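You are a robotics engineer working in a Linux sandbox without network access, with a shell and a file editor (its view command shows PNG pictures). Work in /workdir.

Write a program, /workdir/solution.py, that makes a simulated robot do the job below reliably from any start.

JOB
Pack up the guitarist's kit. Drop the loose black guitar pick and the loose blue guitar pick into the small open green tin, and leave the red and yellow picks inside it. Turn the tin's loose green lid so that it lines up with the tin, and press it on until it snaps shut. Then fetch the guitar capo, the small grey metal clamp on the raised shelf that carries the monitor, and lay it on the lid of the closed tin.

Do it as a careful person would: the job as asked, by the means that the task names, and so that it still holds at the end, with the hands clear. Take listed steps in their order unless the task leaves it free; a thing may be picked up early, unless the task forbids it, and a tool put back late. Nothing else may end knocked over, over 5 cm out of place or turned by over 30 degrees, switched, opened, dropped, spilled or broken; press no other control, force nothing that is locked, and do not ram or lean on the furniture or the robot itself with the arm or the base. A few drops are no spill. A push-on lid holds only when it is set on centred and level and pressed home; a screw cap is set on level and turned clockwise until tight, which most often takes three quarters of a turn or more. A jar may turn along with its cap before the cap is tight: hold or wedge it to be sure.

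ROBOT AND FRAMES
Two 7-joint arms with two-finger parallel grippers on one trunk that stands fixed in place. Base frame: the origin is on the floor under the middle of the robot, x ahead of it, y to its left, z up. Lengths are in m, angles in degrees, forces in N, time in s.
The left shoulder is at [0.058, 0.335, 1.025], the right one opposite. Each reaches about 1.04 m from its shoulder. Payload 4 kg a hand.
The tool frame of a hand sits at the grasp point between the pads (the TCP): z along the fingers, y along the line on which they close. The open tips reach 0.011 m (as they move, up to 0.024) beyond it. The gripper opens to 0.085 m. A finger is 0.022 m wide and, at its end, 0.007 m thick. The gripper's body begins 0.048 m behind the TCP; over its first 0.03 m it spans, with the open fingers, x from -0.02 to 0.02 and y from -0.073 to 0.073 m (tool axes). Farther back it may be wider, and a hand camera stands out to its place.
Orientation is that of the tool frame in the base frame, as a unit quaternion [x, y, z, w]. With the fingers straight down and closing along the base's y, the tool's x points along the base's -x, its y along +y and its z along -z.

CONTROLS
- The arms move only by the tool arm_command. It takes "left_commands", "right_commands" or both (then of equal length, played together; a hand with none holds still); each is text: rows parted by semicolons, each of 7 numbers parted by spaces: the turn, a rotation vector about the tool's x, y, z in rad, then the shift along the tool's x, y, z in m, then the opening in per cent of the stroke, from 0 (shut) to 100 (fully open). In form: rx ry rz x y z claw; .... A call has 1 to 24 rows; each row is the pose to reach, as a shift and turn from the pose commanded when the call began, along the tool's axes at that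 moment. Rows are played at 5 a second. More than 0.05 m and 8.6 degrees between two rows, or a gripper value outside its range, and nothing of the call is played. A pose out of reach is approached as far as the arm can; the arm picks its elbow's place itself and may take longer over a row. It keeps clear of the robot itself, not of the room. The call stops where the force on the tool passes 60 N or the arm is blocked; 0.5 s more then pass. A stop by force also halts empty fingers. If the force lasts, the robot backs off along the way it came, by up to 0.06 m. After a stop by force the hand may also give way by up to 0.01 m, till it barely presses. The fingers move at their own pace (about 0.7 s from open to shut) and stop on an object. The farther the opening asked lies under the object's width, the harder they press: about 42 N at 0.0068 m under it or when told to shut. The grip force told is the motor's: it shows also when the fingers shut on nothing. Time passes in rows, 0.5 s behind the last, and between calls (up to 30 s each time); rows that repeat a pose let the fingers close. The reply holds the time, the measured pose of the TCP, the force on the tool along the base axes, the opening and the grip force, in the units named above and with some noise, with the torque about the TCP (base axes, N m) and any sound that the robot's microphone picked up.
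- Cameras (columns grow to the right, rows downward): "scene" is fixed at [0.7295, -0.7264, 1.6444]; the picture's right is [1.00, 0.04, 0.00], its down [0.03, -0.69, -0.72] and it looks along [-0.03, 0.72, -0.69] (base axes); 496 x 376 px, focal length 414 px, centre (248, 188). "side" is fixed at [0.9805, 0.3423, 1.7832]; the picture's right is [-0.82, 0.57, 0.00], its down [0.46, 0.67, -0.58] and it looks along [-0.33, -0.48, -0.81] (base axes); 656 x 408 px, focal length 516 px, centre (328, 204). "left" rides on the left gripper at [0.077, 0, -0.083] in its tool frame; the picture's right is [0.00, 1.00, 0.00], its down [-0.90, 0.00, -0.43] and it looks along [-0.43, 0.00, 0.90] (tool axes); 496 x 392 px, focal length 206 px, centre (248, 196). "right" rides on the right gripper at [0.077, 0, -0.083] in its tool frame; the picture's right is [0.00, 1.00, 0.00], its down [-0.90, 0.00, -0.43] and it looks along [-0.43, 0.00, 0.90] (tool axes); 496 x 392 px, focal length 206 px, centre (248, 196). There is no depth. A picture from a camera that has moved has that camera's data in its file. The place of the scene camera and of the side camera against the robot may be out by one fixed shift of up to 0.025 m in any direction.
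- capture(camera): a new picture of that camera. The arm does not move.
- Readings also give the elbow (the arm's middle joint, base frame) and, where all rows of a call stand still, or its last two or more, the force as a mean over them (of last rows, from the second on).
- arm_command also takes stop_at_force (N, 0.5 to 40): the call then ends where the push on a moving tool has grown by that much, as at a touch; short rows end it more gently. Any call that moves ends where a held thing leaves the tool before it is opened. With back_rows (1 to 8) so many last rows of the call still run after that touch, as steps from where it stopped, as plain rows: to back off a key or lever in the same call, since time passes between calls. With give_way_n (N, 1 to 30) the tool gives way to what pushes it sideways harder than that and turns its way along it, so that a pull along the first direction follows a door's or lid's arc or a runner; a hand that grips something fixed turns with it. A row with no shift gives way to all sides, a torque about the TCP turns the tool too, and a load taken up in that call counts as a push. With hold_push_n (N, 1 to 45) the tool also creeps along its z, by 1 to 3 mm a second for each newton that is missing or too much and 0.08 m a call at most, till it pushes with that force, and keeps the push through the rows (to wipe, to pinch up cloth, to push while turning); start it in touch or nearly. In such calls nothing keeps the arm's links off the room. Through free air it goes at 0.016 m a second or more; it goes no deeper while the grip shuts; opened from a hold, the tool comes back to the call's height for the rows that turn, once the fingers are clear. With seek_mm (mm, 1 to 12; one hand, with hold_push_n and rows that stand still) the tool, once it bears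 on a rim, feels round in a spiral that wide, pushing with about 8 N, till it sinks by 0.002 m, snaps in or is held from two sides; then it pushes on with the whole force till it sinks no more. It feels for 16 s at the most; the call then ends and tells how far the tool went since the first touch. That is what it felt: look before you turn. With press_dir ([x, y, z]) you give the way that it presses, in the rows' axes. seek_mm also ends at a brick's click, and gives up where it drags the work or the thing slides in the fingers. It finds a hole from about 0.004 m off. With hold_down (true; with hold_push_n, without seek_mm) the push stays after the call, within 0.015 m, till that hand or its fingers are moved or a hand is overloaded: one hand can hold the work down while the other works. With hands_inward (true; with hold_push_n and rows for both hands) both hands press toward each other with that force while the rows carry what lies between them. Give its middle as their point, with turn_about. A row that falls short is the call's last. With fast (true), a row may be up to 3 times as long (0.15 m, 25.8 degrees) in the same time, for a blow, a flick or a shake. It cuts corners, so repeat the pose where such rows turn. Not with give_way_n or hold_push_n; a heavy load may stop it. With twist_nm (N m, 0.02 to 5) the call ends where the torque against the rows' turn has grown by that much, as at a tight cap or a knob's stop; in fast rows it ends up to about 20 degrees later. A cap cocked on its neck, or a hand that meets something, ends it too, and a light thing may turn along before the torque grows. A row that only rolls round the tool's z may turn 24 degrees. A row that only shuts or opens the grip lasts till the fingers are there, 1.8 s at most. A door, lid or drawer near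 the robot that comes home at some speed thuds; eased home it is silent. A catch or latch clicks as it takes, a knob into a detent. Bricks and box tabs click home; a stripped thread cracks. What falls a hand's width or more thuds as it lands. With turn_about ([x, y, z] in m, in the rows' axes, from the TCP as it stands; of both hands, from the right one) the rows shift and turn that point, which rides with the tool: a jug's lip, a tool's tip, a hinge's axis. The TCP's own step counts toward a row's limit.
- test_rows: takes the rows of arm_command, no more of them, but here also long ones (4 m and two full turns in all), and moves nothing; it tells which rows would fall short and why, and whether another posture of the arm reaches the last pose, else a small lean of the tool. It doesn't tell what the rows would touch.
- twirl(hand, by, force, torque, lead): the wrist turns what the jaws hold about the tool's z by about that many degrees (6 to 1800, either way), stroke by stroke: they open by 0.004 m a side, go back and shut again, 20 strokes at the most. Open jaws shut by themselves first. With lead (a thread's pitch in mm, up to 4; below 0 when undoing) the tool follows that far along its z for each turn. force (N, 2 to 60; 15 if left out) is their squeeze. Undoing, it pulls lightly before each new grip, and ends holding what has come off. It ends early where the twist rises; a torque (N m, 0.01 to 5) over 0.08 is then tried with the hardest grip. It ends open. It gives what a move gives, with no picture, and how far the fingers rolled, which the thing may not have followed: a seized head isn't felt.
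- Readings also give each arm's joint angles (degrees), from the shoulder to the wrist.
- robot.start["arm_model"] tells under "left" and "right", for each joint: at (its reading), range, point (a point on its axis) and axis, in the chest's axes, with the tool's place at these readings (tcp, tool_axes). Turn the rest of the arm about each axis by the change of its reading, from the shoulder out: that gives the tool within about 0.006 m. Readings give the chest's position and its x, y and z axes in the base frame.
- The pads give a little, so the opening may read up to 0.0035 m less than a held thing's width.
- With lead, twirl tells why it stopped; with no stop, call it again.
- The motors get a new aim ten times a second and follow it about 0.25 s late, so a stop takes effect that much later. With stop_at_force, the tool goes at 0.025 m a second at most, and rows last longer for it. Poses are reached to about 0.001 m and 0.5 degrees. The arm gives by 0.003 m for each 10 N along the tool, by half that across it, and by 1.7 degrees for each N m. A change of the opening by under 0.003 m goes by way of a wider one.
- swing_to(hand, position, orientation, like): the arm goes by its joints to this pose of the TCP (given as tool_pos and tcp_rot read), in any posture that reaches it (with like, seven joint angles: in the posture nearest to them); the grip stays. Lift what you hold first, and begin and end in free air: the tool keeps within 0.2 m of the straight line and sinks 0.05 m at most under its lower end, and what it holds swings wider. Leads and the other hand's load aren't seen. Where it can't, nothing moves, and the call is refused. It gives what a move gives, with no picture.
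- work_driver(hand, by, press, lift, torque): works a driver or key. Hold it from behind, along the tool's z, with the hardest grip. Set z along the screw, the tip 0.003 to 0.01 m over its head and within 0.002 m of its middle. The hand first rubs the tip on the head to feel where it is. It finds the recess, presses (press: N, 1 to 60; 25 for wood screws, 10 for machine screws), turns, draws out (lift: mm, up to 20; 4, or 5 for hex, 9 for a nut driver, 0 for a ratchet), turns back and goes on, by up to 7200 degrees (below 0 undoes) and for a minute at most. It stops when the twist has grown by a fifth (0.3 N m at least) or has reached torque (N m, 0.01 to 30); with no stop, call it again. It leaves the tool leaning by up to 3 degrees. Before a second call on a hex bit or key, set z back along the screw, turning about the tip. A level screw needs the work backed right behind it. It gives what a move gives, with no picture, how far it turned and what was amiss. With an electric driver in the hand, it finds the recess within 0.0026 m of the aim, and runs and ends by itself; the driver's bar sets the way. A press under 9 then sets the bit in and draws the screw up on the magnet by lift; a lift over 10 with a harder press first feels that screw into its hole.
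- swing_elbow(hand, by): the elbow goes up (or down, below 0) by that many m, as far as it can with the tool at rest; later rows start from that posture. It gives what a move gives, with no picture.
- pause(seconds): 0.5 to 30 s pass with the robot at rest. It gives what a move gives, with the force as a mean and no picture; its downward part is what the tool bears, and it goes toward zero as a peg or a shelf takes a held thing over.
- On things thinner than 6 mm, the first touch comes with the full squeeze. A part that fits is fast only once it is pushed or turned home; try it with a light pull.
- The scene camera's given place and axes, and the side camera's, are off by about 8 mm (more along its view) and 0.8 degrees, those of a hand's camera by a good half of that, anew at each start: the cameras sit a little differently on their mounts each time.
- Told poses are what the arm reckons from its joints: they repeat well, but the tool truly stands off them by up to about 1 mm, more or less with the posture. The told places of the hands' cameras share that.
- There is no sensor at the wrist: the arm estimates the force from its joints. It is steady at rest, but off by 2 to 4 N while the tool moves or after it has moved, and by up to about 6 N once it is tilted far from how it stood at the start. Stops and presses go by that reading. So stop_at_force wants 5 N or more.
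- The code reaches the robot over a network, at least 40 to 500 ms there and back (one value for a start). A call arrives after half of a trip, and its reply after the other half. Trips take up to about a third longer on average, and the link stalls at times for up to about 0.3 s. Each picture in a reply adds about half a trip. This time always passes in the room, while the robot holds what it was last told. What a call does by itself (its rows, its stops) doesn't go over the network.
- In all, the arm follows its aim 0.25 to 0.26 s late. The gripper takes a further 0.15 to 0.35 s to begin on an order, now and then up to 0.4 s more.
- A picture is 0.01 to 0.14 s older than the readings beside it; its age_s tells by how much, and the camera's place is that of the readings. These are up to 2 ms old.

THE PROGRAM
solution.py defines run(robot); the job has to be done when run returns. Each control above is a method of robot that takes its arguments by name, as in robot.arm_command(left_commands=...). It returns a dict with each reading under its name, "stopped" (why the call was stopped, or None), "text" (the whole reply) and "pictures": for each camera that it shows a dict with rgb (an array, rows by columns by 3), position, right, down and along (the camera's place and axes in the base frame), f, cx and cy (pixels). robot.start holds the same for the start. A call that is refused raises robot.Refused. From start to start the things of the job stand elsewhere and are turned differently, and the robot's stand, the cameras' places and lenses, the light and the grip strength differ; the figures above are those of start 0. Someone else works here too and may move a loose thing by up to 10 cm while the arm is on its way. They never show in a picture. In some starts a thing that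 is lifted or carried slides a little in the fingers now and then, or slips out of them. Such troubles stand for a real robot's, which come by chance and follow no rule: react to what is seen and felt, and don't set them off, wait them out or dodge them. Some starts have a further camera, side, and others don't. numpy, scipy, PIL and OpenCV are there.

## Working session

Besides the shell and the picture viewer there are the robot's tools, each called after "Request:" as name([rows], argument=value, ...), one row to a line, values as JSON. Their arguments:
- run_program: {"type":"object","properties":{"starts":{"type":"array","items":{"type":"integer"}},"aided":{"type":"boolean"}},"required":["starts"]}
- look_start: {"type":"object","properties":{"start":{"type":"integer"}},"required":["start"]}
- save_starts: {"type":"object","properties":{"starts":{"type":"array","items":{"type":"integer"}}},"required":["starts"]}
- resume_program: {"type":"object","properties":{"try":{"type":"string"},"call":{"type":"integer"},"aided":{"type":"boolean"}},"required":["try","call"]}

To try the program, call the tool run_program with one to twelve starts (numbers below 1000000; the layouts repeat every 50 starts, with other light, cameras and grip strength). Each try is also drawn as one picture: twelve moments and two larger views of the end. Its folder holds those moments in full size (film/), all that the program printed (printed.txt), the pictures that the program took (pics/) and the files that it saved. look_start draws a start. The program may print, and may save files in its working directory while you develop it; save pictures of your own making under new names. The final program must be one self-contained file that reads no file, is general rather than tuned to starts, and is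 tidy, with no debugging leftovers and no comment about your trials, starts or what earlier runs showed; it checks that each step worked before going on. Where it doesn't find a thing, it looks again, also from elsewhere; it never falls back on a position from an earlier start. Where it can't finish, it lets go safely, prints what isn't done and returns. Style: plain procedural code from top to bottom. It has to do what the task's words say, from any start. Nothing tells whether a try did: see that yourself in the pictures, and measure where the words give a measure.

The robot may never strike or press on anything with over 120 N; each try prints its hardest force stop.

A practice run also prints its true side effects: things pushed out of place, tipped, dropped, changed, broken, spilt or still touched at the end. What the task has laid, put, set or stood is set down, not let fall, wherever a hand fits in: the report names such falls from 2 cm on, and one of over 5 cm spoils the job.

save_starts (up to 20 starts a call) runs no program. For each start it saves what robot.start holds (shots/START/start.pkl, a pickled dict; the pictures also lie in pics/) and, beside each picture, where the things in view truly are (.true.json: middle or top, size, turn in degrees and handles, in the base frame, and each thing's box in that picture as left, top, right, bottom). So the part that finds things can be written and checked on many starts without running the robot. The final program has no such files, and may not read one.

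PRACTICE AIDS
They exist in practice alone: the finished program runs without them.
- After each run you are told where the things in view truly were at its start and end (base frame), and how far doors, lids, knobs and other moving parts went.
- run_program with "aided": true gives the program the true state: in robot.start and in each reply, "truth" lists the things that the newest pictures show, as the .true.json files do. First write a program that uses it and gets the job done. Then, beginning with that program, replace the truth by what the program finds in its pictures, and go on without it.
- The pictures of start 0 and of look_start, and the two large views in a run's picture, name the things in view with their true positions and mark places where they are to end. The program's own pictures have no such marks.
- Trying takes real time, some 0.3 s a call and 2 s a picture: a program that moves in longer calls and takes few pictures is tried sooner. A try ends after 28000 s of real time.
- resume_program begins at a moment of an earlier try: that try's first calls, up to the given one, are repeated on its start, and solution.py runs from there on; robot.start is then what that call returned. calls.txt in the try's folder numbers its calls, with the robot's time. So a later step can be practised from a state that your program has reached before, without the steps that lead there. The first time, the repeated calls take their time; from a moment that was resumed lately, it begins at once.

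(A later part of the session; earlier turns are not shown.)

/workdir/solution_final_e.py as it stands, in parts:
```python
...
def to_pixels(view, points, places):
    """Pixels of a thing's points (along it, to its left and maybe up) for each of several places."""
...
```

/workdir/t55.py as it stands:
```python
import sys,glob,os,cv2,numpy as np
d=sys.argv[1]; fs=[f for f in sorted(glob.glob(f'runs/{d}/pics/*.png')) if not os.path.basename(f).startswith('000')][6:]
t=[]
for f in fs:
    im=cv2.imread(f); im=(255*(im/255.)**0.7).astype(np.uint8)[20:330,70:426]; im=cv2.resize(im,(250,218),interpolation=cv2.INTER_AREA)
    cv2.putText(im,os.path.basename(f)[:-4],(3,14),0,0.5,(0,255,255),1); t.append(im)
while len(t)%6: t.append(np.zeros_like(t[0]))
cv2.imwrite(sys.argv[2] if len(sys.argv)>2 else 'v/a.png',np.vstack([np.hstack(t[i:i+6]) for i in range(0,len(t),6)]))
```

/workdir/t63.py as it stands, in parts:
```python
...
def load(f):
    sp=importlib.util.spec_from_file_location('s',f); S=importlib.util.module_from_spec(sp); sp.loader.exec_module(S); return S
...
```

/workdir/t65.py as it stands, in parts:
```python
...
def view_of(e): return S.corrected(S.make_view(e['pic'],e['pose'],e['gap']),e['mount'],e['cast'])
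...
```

Request:
run_program(starts=[940,1,3,6,8,11,14,19,22,25], aided=true)

```text
start 940: the program ran to its end; ended at 364 s after 167 calls; force stops 0; side effects: capo tipped; capo was dropped, not set down; picture: runs/111_start940/film.png
truly, at the start (base frame, m): guitar pick middle [0.521, -0.133, 0.821], turned 3.0 degrees; pick tin middle [0.756, 0.096, 0.83], turned -8.0 degrees; guitar pick middle [0.713, 0.232, 0.821], turned 165.0 degrees; guitar capo middle [0.988, -0.358, 0.987], turned -93.0 degrees; tin lid middle [0.63, 0.15, 0.824], turned -90.0 degrees; fn key middle [0.71, -0.204, 0.827], slid to -0.0 (shut 0.0, open 0.002); ctrl key middle [0.71, -0.178, 0.827], slid to -0.0 (shut 0.0, open 0.002); alt key middle [0.71, -0.227, 0.827], slid to -0.0 (shut 0.0, open 0.002)
truly, at the end (base frame, m): guitar pick middle [0.521, -0.133, 0.821], turned 3.0 degrees; pick tin middle [0.769, 0.103, 0.83], turned -9.0 degrees; guitar pick middle [0.713, 0.232, 0.821], turned 165.0 degrees; guitar capo middle [0.818, -0.404, 0.843], turned 56.0 degrees; tin lid middle [0.769, 0.103, 0.838], turned -9.0 degrees; gel wrist rest middle [0.596, -0.66, 0.828]; back arrow key middle [0.71, -0.453, 0.827], slid to -0.0 (shut 0.0, open 0.002); down arrow key middle [0.71, -0.471, 0.827], slid to -0.0 (shut 0.0, open 0.002); forward arrow key middle [0.71, -0.49, 0.827], slid to -0.0 (shut 0.0, open 0.002); second ctrl key middle [0.71, -0.426, 0.827], slid to -0.0 (shut 0.0, open 0.002); second fn key middle [0.71, -0.403, 0.827], slid to -0.0 (shut 0.0, open 0.002); keypad zero key middle [0.71, -0.522, 0.827], slid to -0.0 (shut 0.0, open 0.002); menu key middle [0.71, -0.382, 0.827], slid to -0.0 (shut 0.0, open 0.002); keypad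 dot key middle [0.71, -0.549, 0.827], slid to -0.0 (shut 0.0, open 0.002); second alt key middle [0.71, -0.359, 0.827], slid to -0.0 (shut 0.0, open 0.002); up arrow key middle [0.728, -0.471, 0.827], slid to -0.0 (shut 0.0, open 0.002)
truly, parts that move: fn key slides from 0 (shut) to 2 (open) mm: -0 at the start, -0 to -0 on the way, -0 at the end; ctrl key slides from 0 (shut) to 2 (open) mm: -0 at the start, -0 to -0 on the way, -0 at the end; alt key slides from 0 (shut) to 2 (open) mm: -0 at the start, -0 to -0 on the way, -0 at the end; back arrow key slides from 0 (shut) to 2 (open) mm: -0 at the start, -0 to -0 on the way, -0 at the end; down arrow key slides from 0 (shut) to 2 (open) mm: -0 at the start, -0 to -0 on the way, -0 at the end; second ctrl key slides from 0 (shut) to 2 (open) mm: -0 at the start, -0 to -0 on the way, -0 at the end; forward arrow key slides from 0 (shut) to 2 (open) mm: -0 at the start, -0 to -0 on the way, -0 at the end; second fn key slides from 0 (shut) to 2 (open) mm: -0 at the start, -0 to -0 on the way, -0 at the end
RESULT False
Not done: black pick into the tin, blue pick into the tin, lid pressed on, capo on the lid

start 1: the program ran to its end; ended at 153 s after 82 calls; force stops 0; side effects: none; picture: runs/111_start1/film.png
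truly, at the start (base frame, m): guitar pick middle [0.621, -0.009, 0.821], turned -82.0 degrees; pick tin middle [0.559, 0.043, 0.83], turned 155.0 degrees; guitar pick middle [0.757, 0.148, 0.821], turned 14.0 degrees; guitar capo middle [0.988, -0.308, 0.987], turned -93.0 degrees; tin lid middle [0.63, 0.2, 0.824], turned -90.0 degrees; guitar pick middle [0.565, 0.059, 0.825], turned -115.0 degrees; guitar pick middle [0.549, 0.026, 0.825], turned -115.0 degrees
truly, at the end (base frame, m): guitar pick middle [0.621, -0.009, 0.821], turned -82.0 degrees; pick tin middle [0.562, 0.035, 0.83], turned 155.0 degrees; guitar pick middle [0.757, 0.148, 0.821], turned 14.0 degrees; guitar capo middle [0.558, 0.04, 0.853], turned -70.0 degrees; tin lid middle [0.561, 0.036, 0.839], turned 154.0 degrees; gel wrist rest middle [0.596, -0.61, 0.828]; keypad zero key middle [0.71, -0.472, 0.827], slid to -0.0 (shut 0.0, open 0.002); pop filter middle [0.378, -0.865, 1.02], turned to -0.0 degrees (shut 0.0, open -60.0); forward arrow key middle [0.71, -0.44, 0.827], slid to -0.0 (shut 0.0, open 0.002); down arrow key middle [0.71, -0.421, 0.827], slid to -0.0 (shut 0.0, open 0.002); keypad dot key middle [0.71, -0.499, 0.827], slid to -0.0 (shut 0.0, open 0.002); back arrow key middle [0.71, -0.403, 0.827], slid to -0.0 (shut 0.0, open 0.002); second ctrl key middle [0.71, -0.376, 0.827], slid to -0.0 (shut 0.0, open 0.002); keypad enter key middle [0.719, -0.517, 0.827], slid to -0.0 (shut 0.0, open 0.002); second fn key middle [0.71, -0.353, 0.827], slid to -0.0 (shut 0.0, open 0.002); keypad one key middle [0.728, -0.462, 0.827], slid to -0.0 (shut 0.0, open 0.002)
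truly, parts that move: forward arrow key slides from 0 (shut) to 2 (open) mm: -0 at the start, -0 to -0 on the way, -0 at the end; keypad zero key slides from 0 (shut) to 2 (open) mm: -0 at the start, -0 to -0 on the way, -0 at the end; down arrow key slides from 0 (shut) to 2 (open) mm: -0 at the start, -0 to -0 on the way, -0 at the end; back arrow key slides from 0 (shut) to 2 (open) mm: -0 at the start, -0 to -0 on the way, -0 at the end; keypad dot key slides from 0 (shut) to 2 (open) mm: -0 at the start, -0 to -0 on the way, -0 at the end; second ctrl key slides from 0 (shut) to 2 (open) mm: -0 at the start, -0 to -0 on the way, -0 at the end; pop filter turns from 0 (shut) to -60 (open) degrees: -0 at the start, -0 to -0 on the way, -0 at the end; second fn key slides from 0 (shut) to 2 (open) mm: -0 at the start, -0 to 0.1 on the way, -0 at the end
RESULT True
Not done: black pick into the tin, blue pick into the tin, lid pressed on, capo on the lid

start 3: the program ran to its end; ended at 241 s after 111 calls; force stops 0; side effects: none; picture: runs/111_start3/film.png
truly, at the start (base frame, m): guitar pick middle [0.754, 0.016, 0.821], turned -174.0 degrees; pick tin middle [0.737, -0.06, 0.83], turned 130.0 degrees; guitar pick middle [0.657, 0.281, 0.821], turned 22.0 degrees; guitar capo middle [0.988, -0.358, 0.987], turned -93.0 degrees; tin lid middle [0.63, 0.15, 0.824], turned -90.0 degrees
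truly, at the end (base frame, m): guitar pick middle [0.754, 0.016, 0.821], turned -174.0 degrees; pick tin middle [0.744, -0.061, 0.83], turned 130.0 degrees; guitar pick middle [0.657, 0.281, 0.821], turned 22.0 degrees; guitar capo middle [0.744, -0.064, 0.853], turned 49.0 degrees; tin lid middle [0.744, -0.061, 0.839], turned -50.0 degrees; gel wrist rest middle [0.596, -0.66, 0.828]; back arrow key middle [0.71, -0.453, 0.827], slid to -0.0 (shut 0.0, open 0.002); down arrow key middle [0.71, -0.471, 0.827], slid to -0.0 (shut 0.0, open 0.002); forward arrow key middle [0.71, -0.49, 0.827], slid to -0.0 (shut 0.0, open 0.002); second ctrl key middle [0.71, -0.426, 0.827], slid to -0.0 (shut 0.0, open 0.002); second fn key middle [0.71, -0.403, 0.827], slid to -0.0 (shut 0.0, open 0.002); keypad zero key middle [0.71, -0.522, 0.827], slid to -0.0 (shut 0.0, open 0.002); menu key middle [0.71, -0.382, 0.827], slid to -0.0 (shut 0.0, open 0.002); keypad dot key middle [0.71, -0.549, 0.827], slid to -0.0 (shut 0.0, open 0.002); second alt key middle [0.71, -0.359, 0.827], slid to -0.0 (shut 0.0, open 0.002); up arrow key middle [0.728, -0.471, 0.827], slid to -0.0 (shut 0.0, open 0.002)
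truly, parts that move: back arrow key slides from 0 (shut) to 2 (open) mm: -0 at the start, -0 to -0 on the way, -0 at the end; second ctrl key slides from 0 (shut) to 2 (open) mm: -0 at the start, -0 to -0 on the way, -0 at the end; down arrow key slides from 0 (shut) to 2 (open) mm: -0 at the start, -0 to -0 on the way, -0 at the end; forward arrow key slides from 0 (shut) to 2 (open) mm: -0 at the start, -0 to -0 on the way, -0 at the end; second fn key slides from 0 (shut) to 2 (open) mm: -0 at the start, -0 to -0 on the way, -0 at the end; menu key slides from 0 (shut) to 2 (open) mm: -0 at the start, -0 to -0 on the way, -0 at the end; keypad zero key slides from 0 (shut) to 2 (open) mm: -0 at the start, -0 to -0 on the way, -0 at the end; second alt key slides from 0 (shut) to 2 (open) mm: -0 at the start, -0 to -0 on the way, -0 at the end
RESULT True
Not done: black pick into the tin, blue pick into the tin, lid pressed on, capo on the lid

start 6: the program ran to its end; ended at 206 s after 104 calls; force stops 0; side effects: capo tipped; capo was dropped, not set down; picture: runs/111_start6/film.png
truly, at the start (base frame, m): guitar pick middle [0.646, -0.012, 0.821], turned -169.0 degrees; pick tin middle [0.684, 0.073, 0.83], turned -24.0 degrees; guitar pick middle [0.756, 0.315, 0.821], turned -25.0 degrees; guitar capo middle [0.988, -0.308, 0.987], turned -93.0 degrees; tin lid middle [0.63, 0.2, 0.824], turned -90.0 degrees
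truly, at the end (base frame, m): guitar pick middle [0.646, -0.012, 0.821], turned -169.0 degrees; pick tin middle [0.69, 0.075, 0.83], turned -23.0 degrees; guitar pick middle [0.756, 0.315, 0.821], turned -25.0 degrees; guitar capo middle [0.753, -0.285, 0.84], turned -99.0 degrees; tin lid middle [0.69, 0.075, 0.839], turned -23.0 degrees; gel wrist rest middle [0.596, -0.61, 0.828]; pop filter middle [0.378, -0.865, 1.02], turned to -0.0 degrees (shut 0.0, open -60.0); keypad zero key middle [0.71, -0.472, 0.827], slid to -0.0 (shut 0.0, open 0.002); down arrow key middle [0.71, -0.421, 0.827], slid to -0.0 (shut 0.0, open 0.002); back arrow key middle [0.71, -0.403, 0.827], slid to -0.0 (shut 0.0, open 0.002); second ctrl key middle [0.71, -0.376, 0.827], slid to -0.0 (shut 0.0, open 0.002); keypad enter key middle [0.719, -0.517, 0.827], slid to -0.0 (shut 0.0, open 0.002); second fn key middle [0.71, -0.353, 0.827], slid to -0.0 (shut 0.0, open 0.002); up arrow key middle [0.728, -0.421, 0.827], slid to -0.0 (shut 0.0, open 0.002); menu key middle [0.71, -0.332, 0.827], slid to -0.0 (shut 0.0, open 0.002); second shift key middle [0.728, -0.364, 0.827], slid to -0.0 (shut 0.0, open 0.002)
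truly, parts that move: forward arrow key slides from 0 (shut) to 2 (open) mm: -0 at the start, -0 to -0 on the way, -0 at the end; keypad zero key slides from 0 (shut) to 2 (open) mm: -0 at the start, -0 to -0 on the way, -0 at the end; down arrow key slides from 0 (shut) to 2 (open) mm: -0 at the start, -0 to -0 on the way, -0 at the end; back arrow key slides from 0 (shut) to 2 (open) mm: -0 at the start, -0 to -0 on the way, -0 at the end; keypad dot key slides from 0 (shut) to 2 (open) mm: -0 at the start, -0 to -0 on the way, -0 at the end; second ctrl key slides from 0 (shut) to 2 (open) mm: -0 at the start, -0 to -0 on the way, -0 at the end; second fn key slides from 0 (shut) to 2 (open) mm: -0 at the start, -0 to -0 on the way, -0 at the end; pop filter turns from 0 (shut) to -60 (open) degrees: -0 at the start, -0 to -0 on the way, -0 at the end
RESULT False
Not done: black pick into the tin, blue pick into the tin, lid pressed on, capo on the lid

start 8: the program ran to its end; ended at 157 s after 82 calls; force stops 0; side effects: none; picture: runs/111_start8/film.png
truly, at the start (base frame, m): guitar pick middle [0.548, -0.042, 0.821], turned 72.0 degrees; pick tin middle [0.698, 0.0, 0.83], turned 103.0 degrees; guitar pick middle [0.6, -0.051, 0.821], turned -59.0 degrees; guitar capo middle [0.988, -0.358, 0.987], turned -93.0 degrees; tin lid middle [0.63, 0.15, 0.824], turned -90.0 degrees
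truly, at the end (base frame, m): guitar pick middle [0.548, -0.042, 0.821], turned 72.0 degrees; pick tin middle [0.704, -0.003, 0.83], turned 103.0 degrees; guitar pick middle [0.6, -0.051, 0.821], turned -59.0 degrees; guitar capo middle [0.709, -0.003, 0.853], turned -129.0 degrees; tin lid middle [0.704, -0.003, 0.839], turned -77.0 degrees; gel wrist rest middle [0.596, -0.659, 0.828]; back arrow key middle [0.71, -0.453, 0.827], slid to -0.0 (shut 0.0, open 0.002); down arrow key middle [0.71, -0.471, 0.827], slid to -0.0 (shut 0.0, open 0.002); forward arrow key middle [0.71, -0.489, 0.827], slid to -0.0 (shut 0.0, open 0.002); second ctrl key middle [0.71, -0.425, 0.827], slid to -0.0 (shut 0.0, open 0.002); second fn key middle [0.71, -0.403, 0.827], slid to -0.0 (shut 0.0, open 0.002); keypad zero key middle [0.71, -0.521, 0.827], slid to -0.0 (shut 0.0, open 0.002); menu key middle [0.71, -0.382, 0.827], slid to -0.0 (shut 0.0, open 0.002); second alt key middle [0.71, -0.359, 0.827], slid to -0.0 (shut 0.0, open 0.002); up arrow key middle [0.728, -0.471, 0.827], slid to -0.0 (shut 0.0, open 0.002); second shift key middle [0.728, -0.414, 0.827], slid to -0.0 (shut 0.0, open 0.002)
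truly, parts that move: back arrow key slides from 0 (shut) to 2 (open) mm: -0 at the start, -0 to -0 on the way, -0 at the end; down arrow key slides from 0 (shut) to 2 (open) mm: -0 at the start, -0 to -0 on the way, -0 at the end; second ctrl key slides from 0 (shut) to 2 (open) mm: -0 at the start, -0 to -0 on the way, -0 at the end; forward arrow key slides from 0 (shut) to 2 (open) mm: -0 at the start, -0 to -0 on the way, -0 at the end; second fn key slides from 0 (shut) to 2 (open) mm: -0 at the start, -0 to -0 on the way, -0 at the end; menu key slides from 0 (shut) to 2 (open) mm: -0 at the start, -0 to -0 on the way, -0 at the end; keypad zero key slides from 0 (shut) to 2 (open) mm: -0 at the start, -0 to -0 on the way, -0 at the end; second alt key slides from 0 (shut) to 2 (open) mm: -0 at the start, -0 to -0 on the way, -0 at the end
RESULT True
Not done: black pick into the tin, blue pick into the tin, lid pressed on, capo on the lid

start 11: the program ran to its end; ended at 137 s after 78 calls; force stops 0; side effects: none; picture: runs/111_start11/film.png
truly, at the start (base frame, m): guitar pick middle [0.813, -0.052, 0.821], turned 179.0 degrees; pick tin middle [0.709, 0.066, 0.83], turned -5.0 degrees; guitar pick middle [0.609, 0.137, 0.821], turned 23.0 degrees; guitar capo middle [0.988, -0.308, 0.987], turned -93.0 degrees; tin lid middle [0.63, 0.2, 0.824], turned -90.0 degrees
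truly, at the end (base frame, m): guitar pick middle [0.813, -0.052, 0.821], turned 179.0 degrees; pick tin middle [0.712, 0.062, 0.83], turned -5.0 degrees; guitar pick middle [0.609, 0.137, 0.821], turned 23.0 degrees; guitar capo middle [0.715, 0.064, 0.852], turned -70.0 degrees; tin lid middle [0.712, 0.062, 0.838], turned 175.0 degrees; gel wrist rest middle [0.596, -0.61, 0.828]; pop filter middle [0.378, -0.865, 1.02], turned to -0.0 degrees (shut 0.0, open -60.0); keypad zero key middle [0.71, -0.472, 0.827], slid to -0.0 (shut 0.0, open 0.002); forward arrow key middle [0.71, -0.44, 0.827], slid to -0.0 (shut 0.0, open 0.002); keypad dot key middle [0.71, -0.499, 0.827], slid to -0.0 (shut 0.0, open 0.002); down arrow key middle [0.71, -0.421, 0.827], slid to -0.0 (shut 0.0, open 0.002); back arrow key middle [0.71, -0.403, 0.827], slid to -0.0 (shut 0.0, open 0.002); second ctrl key middle [0.71, -0.376, 0.827], slid to -0.0 (shut 0.0, open 0.002); keypad enter key middle [0.719, -0.517, 0.827], slid to -0.0 (shut 0.0, open 0.002); second fn key middle [0.71, -0.353, 0.827], slid to -0.0 (shut 0.0, open 0.002); keypad one key middle [0.728, -0.462, 0.827], slid to -0.0 (shut 0.0, open 0.002)
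truly, parts that move: forward arrow key slides from 0 (shut) to 2 (open) mm: -0 at the start, -0 to -0 on the way, -0 at the end; keypad zero key slides from 0 (shut) to 2 (open) mm: -0 at the start, -0 to -0 on the way, -0 at the end; down arrow key slides from 0 (shut) to 2 (open) mm: -0 at the start, -0 to -0 on the way, -0 at the end; back arrow key slides from 0 (shut) to 2 (open) mm: -0 at the start, -0 to -0 on the way, -0 at the end; keypad dot key slides from 0 (shut) to 2 (open) mm: -0 at the start, -0 to -0 on the way, -0 at the end; second ctrl key slides from 0 (shut) to 2 (open) mm: -0 at the start, -0 to -0 on the way, -0 at the end; pop filter turns from 0 (shut) to -60 (open) degrees: -0 at the start, -0 to -0 on the way, -0 at the end; second fn key slides from 0 (shut) to 2 (open) mm: -0 at the start, -0 to -0 on the way, -0 at the end
RESULT True
Not done: black pick into the tin, blue pick into the tin, lid pressed on, capo on the lid

start 14: the program ran to its end; ended at 197 s after 99 calls; force stops 0; side effects: none; picture: runs/111_start14/film.png
truly, at the start (base frame, m): guitar pick middle [0.512, -0.032, 0.821], turned 21.0 degrees; pick tin middle [0.597, 0.014, 0.83], turned 23.0 degrees; guitar pick middle [0.693, 0.04, 0.821], turned -131.0 degrees; guitar capo middle [0.988, -0.308, 0.987], turned -93.0 degrees; tin lid middle [0.63, 0.2, 0.824], turned -90.0 degrees; guitar pick middle [0.591, 0.032, 0.825], turned 113.0 degrees; guitar pick middle [0.605, -0.001, 0.825], turned 113.0 degrees
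truly, at the end (base frame, m): guitar pick middle [0.512, -0.032, 0.821], turned 21.0 degrees; pick tin middle [0.603, 0.012, 0.83], turned 23.0 degrees; guitar pick middle [0.693, 0.04, 0.821], turned -131.0 degrees; guitar capo middle [0.602, 0.015, 0.852], turned -60.0 degrees; tin lid middle [0.603, 0.012, 0.838], turned -157.0 degrees; gel wrist rest middle [0.596, -0.61, 0.828]; keypad zero key middle [0.71, -0.472, 0.827], slid to -0.0 (shut 0.0, open 0.002); forward arrow key middle [0.71, -0.44, 0.827], slid to -0.0 (shut 0.0, open 0.002); pop filter middle [0.378, -0.865, 1.02], turned to -0.0 degrees (shut 0.0, open -60.0); down arrow key middle [0.71, -0.421, 0.827], slid to -0.0 (shut 0.0, open 0.002); keypad dot key middle [0.71, -0.499, 0.827], slid to -0.0 (shut 0.0, open 0.002); back arrow key middle [0.71, -0.403, 0.827], slid to -0.0 (shut 0.0, open 0.002); second ctrl key middle [0.71, -0.376, 0.827], slid to -0.0 (shut 0.0, open 0.002); keypad enter key middle [0.719, -0.517, 0.827], slid to -0.0 (shut 0.0, open 0.002); second fn key middle [0.71, -0.353, 0.827], slid to -0.0 (shut 0.0, open 0.002); keypad one key middle [0.728, -0.462, 0.827], slid to -0.0 (shut 0.0, open 0.002)
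truly, parts that move: forward arrow key slides from 0 (shut) to 2 (open) mm: -0 at the start, -0 to -0 on the way, -0 at the end; keypad zero key slides from 0 (shut) to 2 (open) mm: -0 at the start, -0 to -0 on the way, -0 at the end; down arrow key slides from 0 (shut) to 2 (open) mm: -0 at the start, -0 to -0 on the way, -0 at the end; back arrow key slides from 0 (shut) to 2 (open) mm: -0 at the start, -0 to -0 on the way, -0 at the end; keypad dot key slides from 0 (shut) to 2 (open) mm: -0 at the start, -0 to -0 on the way, -0 at the end; second ctrl key slides from 0 (shut) to 2 (open) mm: -0 at the start, -0 to -0 on the way, -0 at the end; pop filter turns from 0 (shut) to -60 (open) degrees: -0 at the start, -0 to -0 on the way, -0 at the end; second fn key slides from 0 (shut) to 2 (open) mm: -0 at the start, -0 to -0 on the way, -0 at the end
RESULT True
Not done: black pick into the tin, blue pick into the tin, lid pressed on, capo on the lid

start 19: the program ran to its end; ended at 188 s after 96 calls; force stops 0; side effects: none; picture: runs/111_start19/film.png
truly, at the start (base frame, m): guitar pick middle [0.543, -0.126, 0.821], turned 87.0 degrees; pick tin middle [0.574, 0.046, 0.83], turned 3.0 degrees; guitar pick middle [0.685, 0.013, 0.821], turned -73.0 degrees; guitar capo middle [0.988, -0.358, 0.987], turned -93.0 degrees; tin lid middle [0.63, 0.15, 0.824], turned -90.0 degrees; guitar pick middle [0.575, 0.065, 0.825], turned 93.0 degrees; guitar pick middle [0.577, 0.029, 0.825], turned 93.0 degrees
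truly, at the end (base frame, m): guitar pick middle [0.543, -0.126, 0.821], turned 87.0 degrees; pick tin middle [0.58, 0.042, 0.83], turned 3.0 degrees; guitar pick middle [0.685, 0.013, 0.821], turned -73.0 degrees; guitar capo middle [0.58, 0.041, 0.853], turned 111.0 degrees; tin lid middle [0.58, 0.042, 0.839], turned -177.0 degrees; gel wrist rest middle [0.596, -0.66, 0.828]; second ctrl key middle [0.71, -0.426, 0.827], slid to -0.0 (shut 0.0, open 0.002); second fn key middle [0.71, -0.403, 0.827], slid to -0.0 (shut 0.0, open 0.002); keypad zero key middle [0.71, -0.522, 0.827], slid to -0.0 (shut 0.0, open 0.002); menu key middle [0.71, -0.382, 0.827], slid to -0.0 (shut 0.0, open 0.002); second alt key middle [0.71, -0.359, 0.827], slid to -0.0 (shut 0.0, open 0.002); up arrow key middle [0.728, -0.471, 0.827], slid to -0.0 (shut 0.0, open 0.002); second shift key middle [0.728, -0.414, 0.827], slid to -0.0 (shut 0.0, open 0.002); keypad enter key middle [0.719, -0.567, 0.827], slid to -0.0 (shut 0.0, open 0.002); slash key middle [0.728, -0.38, 0.827], slid to -0.0 (shut 0.0, open 0.002); dot key middle [0.728, -0.361, 0.827], slid to -0.0 (shut 0.0, open 0.002)
truly, parts that move: back arrow key slides from 0 (shut) to 2 (open) mm: -0 at the start, -0 to -0 on the way, -0 at the end; down arrow key slides from 0 (shut) to 2 (open) mm: -0 at the start, -0 to -0 on the way, -0 at the end; second ctrl key slides from 0 (shut) to 2 (open) mm: -0 at the start, -0 to -0 on the way, -0 at the end; forward arrow key slides from 0 (shut) to 2 (open) mm: -0 at the start, -0 to -0 on the way, -0 at the end; second fn key slides from 0 (shut) to 2 (open) mm: -0 at the start, -0 to -0 on the way, -0 at the end; menu key slides from 0 (shut) to 2 (open) mm: -0 at the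 start, -0 to -0 on the way, -0 at the end; keypad zero key slides from 0 (shut) to 2 (open) mm: -0 at the start, -0 to -0 on the way, -0 at the end; second alt key slides from 0 (shut) to 2 (open) mm: -0 at the start, -0 to -0 on the way, -0 at the end
RESULT True
Not done: black pick into the tin, blue pick into the tin, lid pressed on, capo on the lid

start 22: the program ran to its end; ended at 412 s after 186 calls; force stops 0; side effects: capo tipped; capo was dropped, not set down; picture: runs/111_start22/film.png
truly, at the start (base frame, m): guitar pick middle [0.532, 0.124, 0.821], turned 70.0 degrees; pick tin middle [0.671, -0.014, 0.83], turned -31.0 degrees; guitar pick middle [0.592, 0.11, 0.821], turned -160.0 degrees; guitar capo middle [0.988, -0.308, 0.987], turned -93.0 degrees; tin lid middle [0.63, 0.2, 0.824], turned -90.0 degrees
truly, at the end (base frame, m): guitar pick middle [0.532, 0.124, 0.821], turned 70.0 degrees; pick tin middle [0.678, -0.012, 0.83], turned -31.0 degrees; guitar pick middle [0.592, 0.11, 0.821], turned -160.0 degrees; guitar capo middle [0.695, -0.268, 0.834], turned -132.0 degrees; tin lid middle [0.678, -0.012, 0.839], turned -31.0 degrees; gel wrist rest middle [0.596, -0.61, 0.828]; pop filter middle [0.378, -0.865, 1.02], turned to -0.0 degrees (shut 0.0, open -60.0); keypad zero key middle [0.71, -0.472, 0.827], slid to -0.0 (shut 0.0, open 0.002); down arrow key middle [0.71, -0.421, 0.827], slid to -0.0 (shut 0.0, open 0.002); back arrow key middle [0.71, -0.403, 0.827], slid to -0.0 (shut 0.0, open 0.002); second ctrl key middle [0.71, -0.376, 0.827], slid to -0.0 (shut 0.0, open 0.002); keypad enter key middle [0.719, -0.517, 0.827], slid to -0.0 (shut 0.0, open 0.002); second fn key middle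 [0.71, -0.353, 0.827], slid to -0.0 (shut 0.0, open 0.002); menu key middle [0.71, -0.332, 0.827], slid to -0.0 (shut 0.0, open 0.002); second shift key middle [0.728, -0.364, 0.827], slid to -0.0 (shut 0.0, open 0.002); second alt key middle [0.71, -0.309, 0.827], slid to -0.0 (shut 0.0, open 0.002)
truly, parts that move: forward arrow key slides from 0 (shut) to 2 (open) mm: -0 at the start, -0 to -0 on the way, -0 at the end; keypad zero key slides from 0 (shut) to 2 (open) mm: -0 at the start, -0 to -0 on the way, -0 at the end; down arrow key slides from 0 (shut) to 2 (open) mm: -0 at the start, -0 to -0 on the way, -0 at the end; back arrow key slides from 0 (shut) to 2 (open) mm: -0 at the start, -0 to -0 on the way, -0 at the end; keypad dot key slides from 0 (shut) to 2 (open) mm: -0 at the start, -0 to -0 on the way, -0 at the end; second ctrl key slides from 0 (shut) to 2 (open) mm: -0 at the start, -0 to -0 on the way, -0 at the end; second fn key slides from 0 (shut) to 2 (open) mm: -0 at the start, -0 to -0 on the way, -0 at the end; pop filter turns from 0 (shut) to -60 (open) degrees: -0 at the start, -0 to -0 on the way, -0 at the end
RESULT False
Not done: black pick into the tin, blue pick into the tin, lid pressed on, capo on the lid

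start 25: the program ran to its end; ended at 134 s after 78 calls; force stops 0; side effects: none; picture: runs/111_start25/film.png
truly, at the start (base frame, m): guitar pick middle [0.78, -0.031, 0.821], turned -59.0 degrees; pick tin middle [0.554, 0.026, 0.83], turned 108.0 degrees; guitar pick middle [0.692, 0.017, 0.821], turned -102.0 degrees; guitar capo middle [0.988, -0.308, 0.987], turned -93.0 degrees; tin lid middle [0.63, 0.2, 0.824], turned -90.0 degrees; guitar pick middle [0.535, 0.022, 0.825], turned -162.0 degrees; guitar pick middle [0.57, 0.033, 0.825], turned -162.0 degrees
truly, at the end (base frame, m): guitar pick middle [0.78, -0.031, 0.821], turned -59.0 degrees; pick tin middle [0.559, 0.024, 0.83], turned 108.0 degrees; guitar pick middle [0.692, 0.017, 0.821], turned -102.0 degrees; guitar capo middle [0.559, 0.027, 0.852], turned -39.0 degrees; tin lid middle [0.559, 0.024, 0.838], turned -72.0 degrees; gel wrist rest middle [0.596, -0.61, 0.828]; keypad zero key middle [0.71, -0.472, 0.827], slid to -0.0 (shut 0.0, open 0.002); pop filter middle [0.378, -0.865, 1.02], turned to -0.0 degrees (shut 0.0, open -60.0); back arrow key middle [0.71, -0.403, 0.827], slid to -0.0 (shut 0.0, open 0.002); second ctrl key middle [0.71, -0.376, 0.827], slid to -0.0 (shut 0.0, open 0.002); keypad enter key middle [0.719, -0.517, 0.827], slid to -0.0 (shut 0.0, open 0.002); second fn key middle [0.71, -0.353, 0.827], slid to -0.0 (shut 0.0, open 0.002); up arrow key middle [0.728, -0.421, 0.827], slid to -0.0 (shut 0.0, open 0.002); menu key middle [0.71, -0.332, 0.827], slid to -0.0 (shut 0.0, open 0.002); second shift key middle [0.728, -0.364, 0.827], slid to -0.0 (shut 0.0, open 0.002); second alt key middle [0.71, -0.309, 0.827], slid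 to -0.0 (shut 0.0, open 0.002)
truly, parts that move: keypad zero key slides from 0 (shut) to 2 (open) mm: -0 at the start, -0 to -0 on the way, -0 at the end; down arrow key slides from 0 (shut) to 2 (open) mm: -0 at the start, -0 to -0 on the way, -0 at the end; back arrow key slides from 0 (shut) to 2 (open) mm: -0 at the start, -0 to -0 on the way, -0 at the end; second ctrl key slides from 0 (shut) to 2 (open) mm: -0 at the start, -0 to -0 on the way, -0 at the end; second fn key slides from 0 (shut) to 2 (open) mm: -0 at the start, -0 to -0 on the way, -0 at the end; pop filter turns from 0 (shut) to -60 (open) degrees: -0 at the start, -0 to -0 on the way, -0 at the end; keypad enter key slides from 0 (shut) to 2 (open) mm: -0 at the start, -0 to -0 on the way, -0 at the end; up arrow key slides from 0 (shut) to 2 (open) mm: -0 at the start, -0 to -0 on the way, -0 at the end
RESULT True
Not done: black pick into the tin, blue pick into the tin, lid pressed on, capo on the lid
```

```bash
cd /workdir; for s in 940 6 22 1 3 8 11 14 19 25; do echo == $s; grep -v '^  [lr] t=' runs/111_start$s/trace.txt | sed -n '/DROP AT/,$p' | grep -v '^LOOK\|saw closed\|ROUTE\|UNWIND' | cut -c1-140 | head -24; done; python3 t55.py 111_start940 v/a.png; python3 t55.py 111_start6 v/b.png; python3 t55.py 111_start22 v/c.png
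```

```text
== 940
DROP AT 0.905
LAID False
SEARCH capo [ 0.8393 -0.3587  1.0072]
SEARCH capo [ 0.4004 -0.4597  1.1001]
   saw capo None 
== 6
DROP AT 0.85
LAID False
SEARCH capo [ 0.8406 -0.3068  1.0071]
   saw capo [  0.7521  -0.2822   0.845  170.125    0.    ] off [-0.9  2.8] z -15.0 turn 179.1 tilt 159
CAPO [  0.7521  -0.2822   0.845  170.125    0.    ] ('right', 270, 58)
   saw capo None 
SEARCH capo [ 0.7505 -0.3103  0.8818]
   saw capo [  0.7519  -0.2831   0.845  169.6875   0.    ] off [-1.1  1.9] z -15.0 turn 178.7 tilt 159
CAPO [  0.7519  -0.2831   0.845  169.6875   0.    ] ('right', 270, 58)
   saw capo None 
SEARCH capo [ 0.7502 -0.3113  0.8814]
   saw capo None 
== 22
DROP AT 0.85
LAID False
SEARCH capo [ 0.8392 -0.3138  1.0073]
   saw capo [  0.7029  -0.2646   0.836  138.1875   1.    ] off [7.9 3.4] z -15.0 turn -179.8 tilt 173
CAPO [  0.7029  -0.2646   0.836  138.1875   1.    ] ('left', 180, 40)
   saw capo [  0.6954  -0.2685   0.845  135.6875   0.    ] off [ 0.4 -0.5] z -6.0 turn 177.7 tilt 173
   saw capo [  0.6954  -0.2685   0.845  135.6875   0.    ] off [ 0.4 -0.5] z -6.0 turn 177.7 tilt 173
CAPO [  0.6954  -0.2685   0.845  135.6875   0.    ] ('right', 270, 58)
   saw capo None 
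SEARCH capo [ 0.6781 -0.2897  0.8807]
   saw capo [  0.7027  -0.2643   0.836  138.25     1.    ] off [7.7 3.7] z -15.0 turn -179.8 tilt 173
CAPO [  0.7027  -0.2643   0.836  138.25     1.    ] ('left', 180, 40)
   saw capo [  0.6956  -0.2683   0.845  135.5      0.    ] off [ 0.6 -0.3] z -6.0 turn 177.5 tilt 173
   saw capo [  0.6956  -0.2683   0.845  135.5      0.    ] off [ 0.6 -0.3] z -6.0 turn 177.5 tilt 173
CAPO [  0.6956  -0.2683   0.845  135.5      0.    ] ('right', 270, 58)
   saw capo None 
SEARCH capo [ 0.678  -0.2894  0.8807]
   saw capo [  0.7108  -0.2699   0.836  129.1875   1.    ] off [15.8 -1.9] z -15.0 turn 171.2 tilt 173
CAPO [  0.7108  -0.2699   0.836  129.1875   1.    ] ('left', 180, 50)
   saw capo None 
SEARCH capo [ 0.7132 -0.2685  0.8812]
   saw capo [  0.7106  -0.2558   0.845  133.0625   1.    ] off [15.6 12.2] z -6.0 turn 175.1 tilt 173
CAPO [  0.7106  -0.2558   0.845  133.0625   1.    ] ('left', 180, 40)
   saw capo None 
== 1
DROP AT 0.915
LAID False
SEARCH capo [ 0.84   -0.3079  1.0079]
   saw capo [  0.7151  -0.3568   0.845  346.1875   1.    ] off [ 1.1 -0.8] z -6.0 turn 0.2 tilt 2
CAPO [  0.7151  -0.3568   0.845  346.1875   1.    ] ('right', 0, 20)
   saw capo [  0.7156  -0.3583   0.845  345.75     1.    ] off [ 1.6 -2.3] z -6.0 turn -0.2 tilt 2
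LAID True
   saw capo [ 0.5609  0.0387  0.858  19.5625  1.    ] off [ 2.9 -1.3] z -8.0 turn -0.4 tilt 2
== 3
DROP AT 0.915
LAID False
SEARCH capo [ 0.8397 -0.3588  1.0062]
   saw capo [  0.8417  -0.3597   0.836  352.875    0.    ] off [-2.3  1.3] z -14.0 turn 178.9 tilt 165
CAPO [  0.8417  -0.3597   0.836  352.875    0.    ] ('right', 0, 20)
   saw capo [  0.8438  -0.3596   0.836  352.8125   0.    ] off [-0.2  1.4] z -14.0 turn 178.8 tilt 165
LAID 0.0
TURN OVER [ 0.6   -0.26   0.905] 90
SEARCH capo [ 0.599  -0.2604  0.8899]
   saw capo [ 0.5995 -0.2451  0.836  89.6875  0.    ] off [-0.5 -0.1] z -16.0 turn -179.3 tilt 159
CAPO [ 0.5995 -0.2451  0.836  89.6875  0.    ] ('right', 270, 58)
   saw capo [ 0.5978 -0.2471  0.836  89.3125  0.    ] off [-2.2 -2.1] z -16.0 turn -179.7 tilt 159
LAID 0.0
TURN OVER [ 0.6   -0.23   0.905] 90
SEARCH capo [ 0.5995 -0.23    0.8901]
   saw capo [  0.6129  -0.2221   0.836  165.4375   1.    ] off [-0.1  2.9] z -7.0 turn -0.6 tilt 2
CAPO [  0.6129  -0.2221   0.836  165.4375   1.    ] ('left', 180, 30)
   saw capo [  0.6141  -0.2236   0.836  166.9375   1.    ] off [1.1 1.4] z -7.0 turn 0.9 tilt 2
LAID True
   saw capo [  0.7449  -0.0631   0.858  139.9375   1.    ] off [0.9 0.9] z -8.0 turn 0.9 tilt 2
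== 8
DROP AT 0.895
LAID False
SEARCH capo [ 0.8394 -0.3592  1.0068]
   saw capo [  0.8742  -0.1243   0.836  347.625    1.    ] off [-5.8 -4.3] z -7.0 turn -1.4 tilt 2
CAPO [  0.8742  -0.1243   0.836  347.625    1.    ] ('left', 0, 50)
   saw capo [  0.8779  -0.1221   0.836  347.9375   1.    ] off [-2.1 -2.1] z -7.0 turn -1.1 tilt 2
LAID True
   saw capo [  0.7074  -0.0054   0.858  321.       1.    ] off [-1.6 -2.4] z -8.0 turn 0.0 tilt 2
== 11
DROP AT 0.925
LAID False
SEARCH capo [ 0.8403 -0.3082  1.0081]
   saw capo [ 0.96   -0.3089  0.991   4.4375  1.    ] off [-3.  -1.9] z -9.0 turn -0.6 tilt 2
CAPO [ 0.96   -0.3089  0.991   4.4375  1.    ] ('right', 0, 55)
   saw capo [ 0.9621 -0.3088  0.991   5.125   1.    ] off [-0.9 -1.8] z -9.0 turn 0.1 tilt 2
LAID True
   saw capo [ 0.7155  0.0608  0.858  19.125   1.    ] off [ 0.5 -3.2] z -6.0 turn -0.9 tilt 2
== 14
DROP AT 0.895
LAID False
SEARCH capo [ 0.8406 -0.3076  1.0082]
   saw capo [  0.7784  -0.4319   0.845  277.5      0.    ] off [0.4 4.1] z -15.0 turn 179.5 tilt 159
CAPO [  0.7784  -0.4319   0.845  277.5      0.    ] ('right', 90, 58)
   saw capo [  0.7777  -0.435    0.845  277.9375   0.    ] off [-0.3  1. ] z -15.0 turn 179.9 tilt 159
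LAID 0.0
TURN OVER [ 0.6   -0.26   0.905] 90
SEARCH capo [ 0.601  -0.2594  0.8899]
   saw capo [ 0.6001 -0.2504  0.836   6.875   1.    ] off [2.1 0.6] z -7.0 turn -0.1 tilt 2
CAPO [ 0.6001 -0.2504  0.836   6.875   1.    ] ('right', 0, 20)
   saw capo [ 0.6021 -0.2528  0.836   7.0625  1.    ] off [ 4.1 -1.8] z -7.0 turn 0.1 tilt 2
LAID True
   saw capo [ 0.6062  0.0133  0.858  29.75    1.    ] off [ 4.2 -1.7] z -6.0 turn -0.2 tilt 2
== 19
DROP AT 0.885
LAID False
SEARCH capo [ 0.8396 -0.3591  1.0084]
   saw capo [ 0.6948 -0.3003  0.845  89.75    0.    ] off [ 0.8 -1.3] z -8.0 turn -179.2 tilt 169
CAPO [ 0.6948 -0.3003  0.845  89.75    0.    ] ('right', 270, 58)
   saw capo [ 0.6897 -0.2989  0.845  88.3125  0.    ] off [-4.3  0.1] z -8.0 turn 179.3 tilt 169
LAID 0.0
TURN OVER [ 0.6   -0.26   0.905] 90
SEARCH capo [ 0.6002 -0.2603  0.89  ]
   saw capo [  0.608   -0.2514   0.836  179.0625   1.    ] off [-2.   2.6] z -7.0 turn 2.1 tilt 2
CAPO [  0.608   -0.2514   0.836  179.0625   1.    ] ('right', 180, 20)
   saw capo [  0.6111  -0.2514   0.836  175.9375   1.    ] off [1.1 2.6] z -7.0 turn -1.1 tilt 2
LAID True
   saw capo [  0.5818   0.0419   0.858  202.5625   1.    ] off [1.8 0.9] z -8.0 turn 1.6 tilt 2
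== 25
DROP AT 0.925
LAID False
SEARCH capo [ 0.8402 -0.3087  1.007 ]
   saw capo [ 0.9591 -0.3092  0.991   3.1875  1.    ] off [-2.9 -2.2] z -9.0 turn -0.8 tilt 2
CAPO [ 0.9591 -0.3092  0.991   3.1875  1.    ] ('right', 0, 55)
   saw capo [ 0.9605 -0.3091  0.991   3.25    1.    ] off [-1.5 -2.1] z -9.0 turn -0.8 tilt 2
LAID True
   saw capo [ 0.5598  0.0251  0.858  51.0625  1.    ] off [ 0.8 -1.9] z -6.0 turn 0.1 tilt 2
```

```bash
cd /workdir; cat > t67.py <<'EOF'
import sys,pickle,numpy as np,cv2
from t65 import S,view_of
def capo_truth(e): 
    t=[t for t in e['truth'] or [] if t['name']=='guitar capo']; return t[0] if t else None
def crop(e,t,size=70,scale=3):
    v=view_of(e); c=S.to_pixels(v,np.zeros((1,2)),[[*t['centre'],0]])[0,0]
    if not (0<c[0]<496 and 0<c[1]<392): return None
    im=e['pic']['rgb'][...,::-1]; im=(255*(im/255.)**0.6).astype(np.uint8); im=cv2.copyMakeBorder(im,size,size,size,size,0)
    x,y=np.round(c).astype(int); return cv2.resize(im[y:y+2*size,x:x+2*size],(300,300),interpolation=cv2.INTER_CUBIC)
if __name__=='__main__':
    T=[]
    for d in sys.argv[1:]:
        L=pickle.load(open(f'runs/{d}/log.pkl','rb')); n=0
        for i,e in enumerate(L):
            t=capo_truth(e)
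            if t and t['centre'][2]<0.9 and n<10:
                im=crop(e,t)
                if im is not None: cv2.putText(im,f"{d[9:]} {i} {e['tag']}",(3,14),0,0.5,(0,255,255),1); T.append(im); n+=1
        print(d,t)
    while len(T)%5: T.append(np.zeros_like(T[0]))
    cv2.imwrite('v/a.png',np.vstack([np.hstack(T[i:i+5]) for i in range(0,len(T),5)]))
EOF
python3 t67.py 111_start940 111_start6 111_start22
```

```text
111_start940 {'name': 'guitar capo', 'centre': [0.818, -0.404, 0.843], 'size': [0.087, 0.055, 0.023], 'yaw': 56.0, 'tilt': 107, 'foot_top_z': [0.806, 0.881]}
111_start6 {'name': 'guitar capo', 'centre': [0.753, -0.285, 0.84], 'size': [0.087, 0.055, 0.023], 'yaw': -99.0, 'tilt': 159, 'foot_top_z': [0.819, 0.86]}
111_start22 {'name': 'guitar capo', 'centre': [0.695, -0.268, 0.834], 'size': [0.087, 0.055, 0.023], 'yaw': -132.0, 'tilt': 173, 'foot_top_z': [0.816, 0.851]}
```

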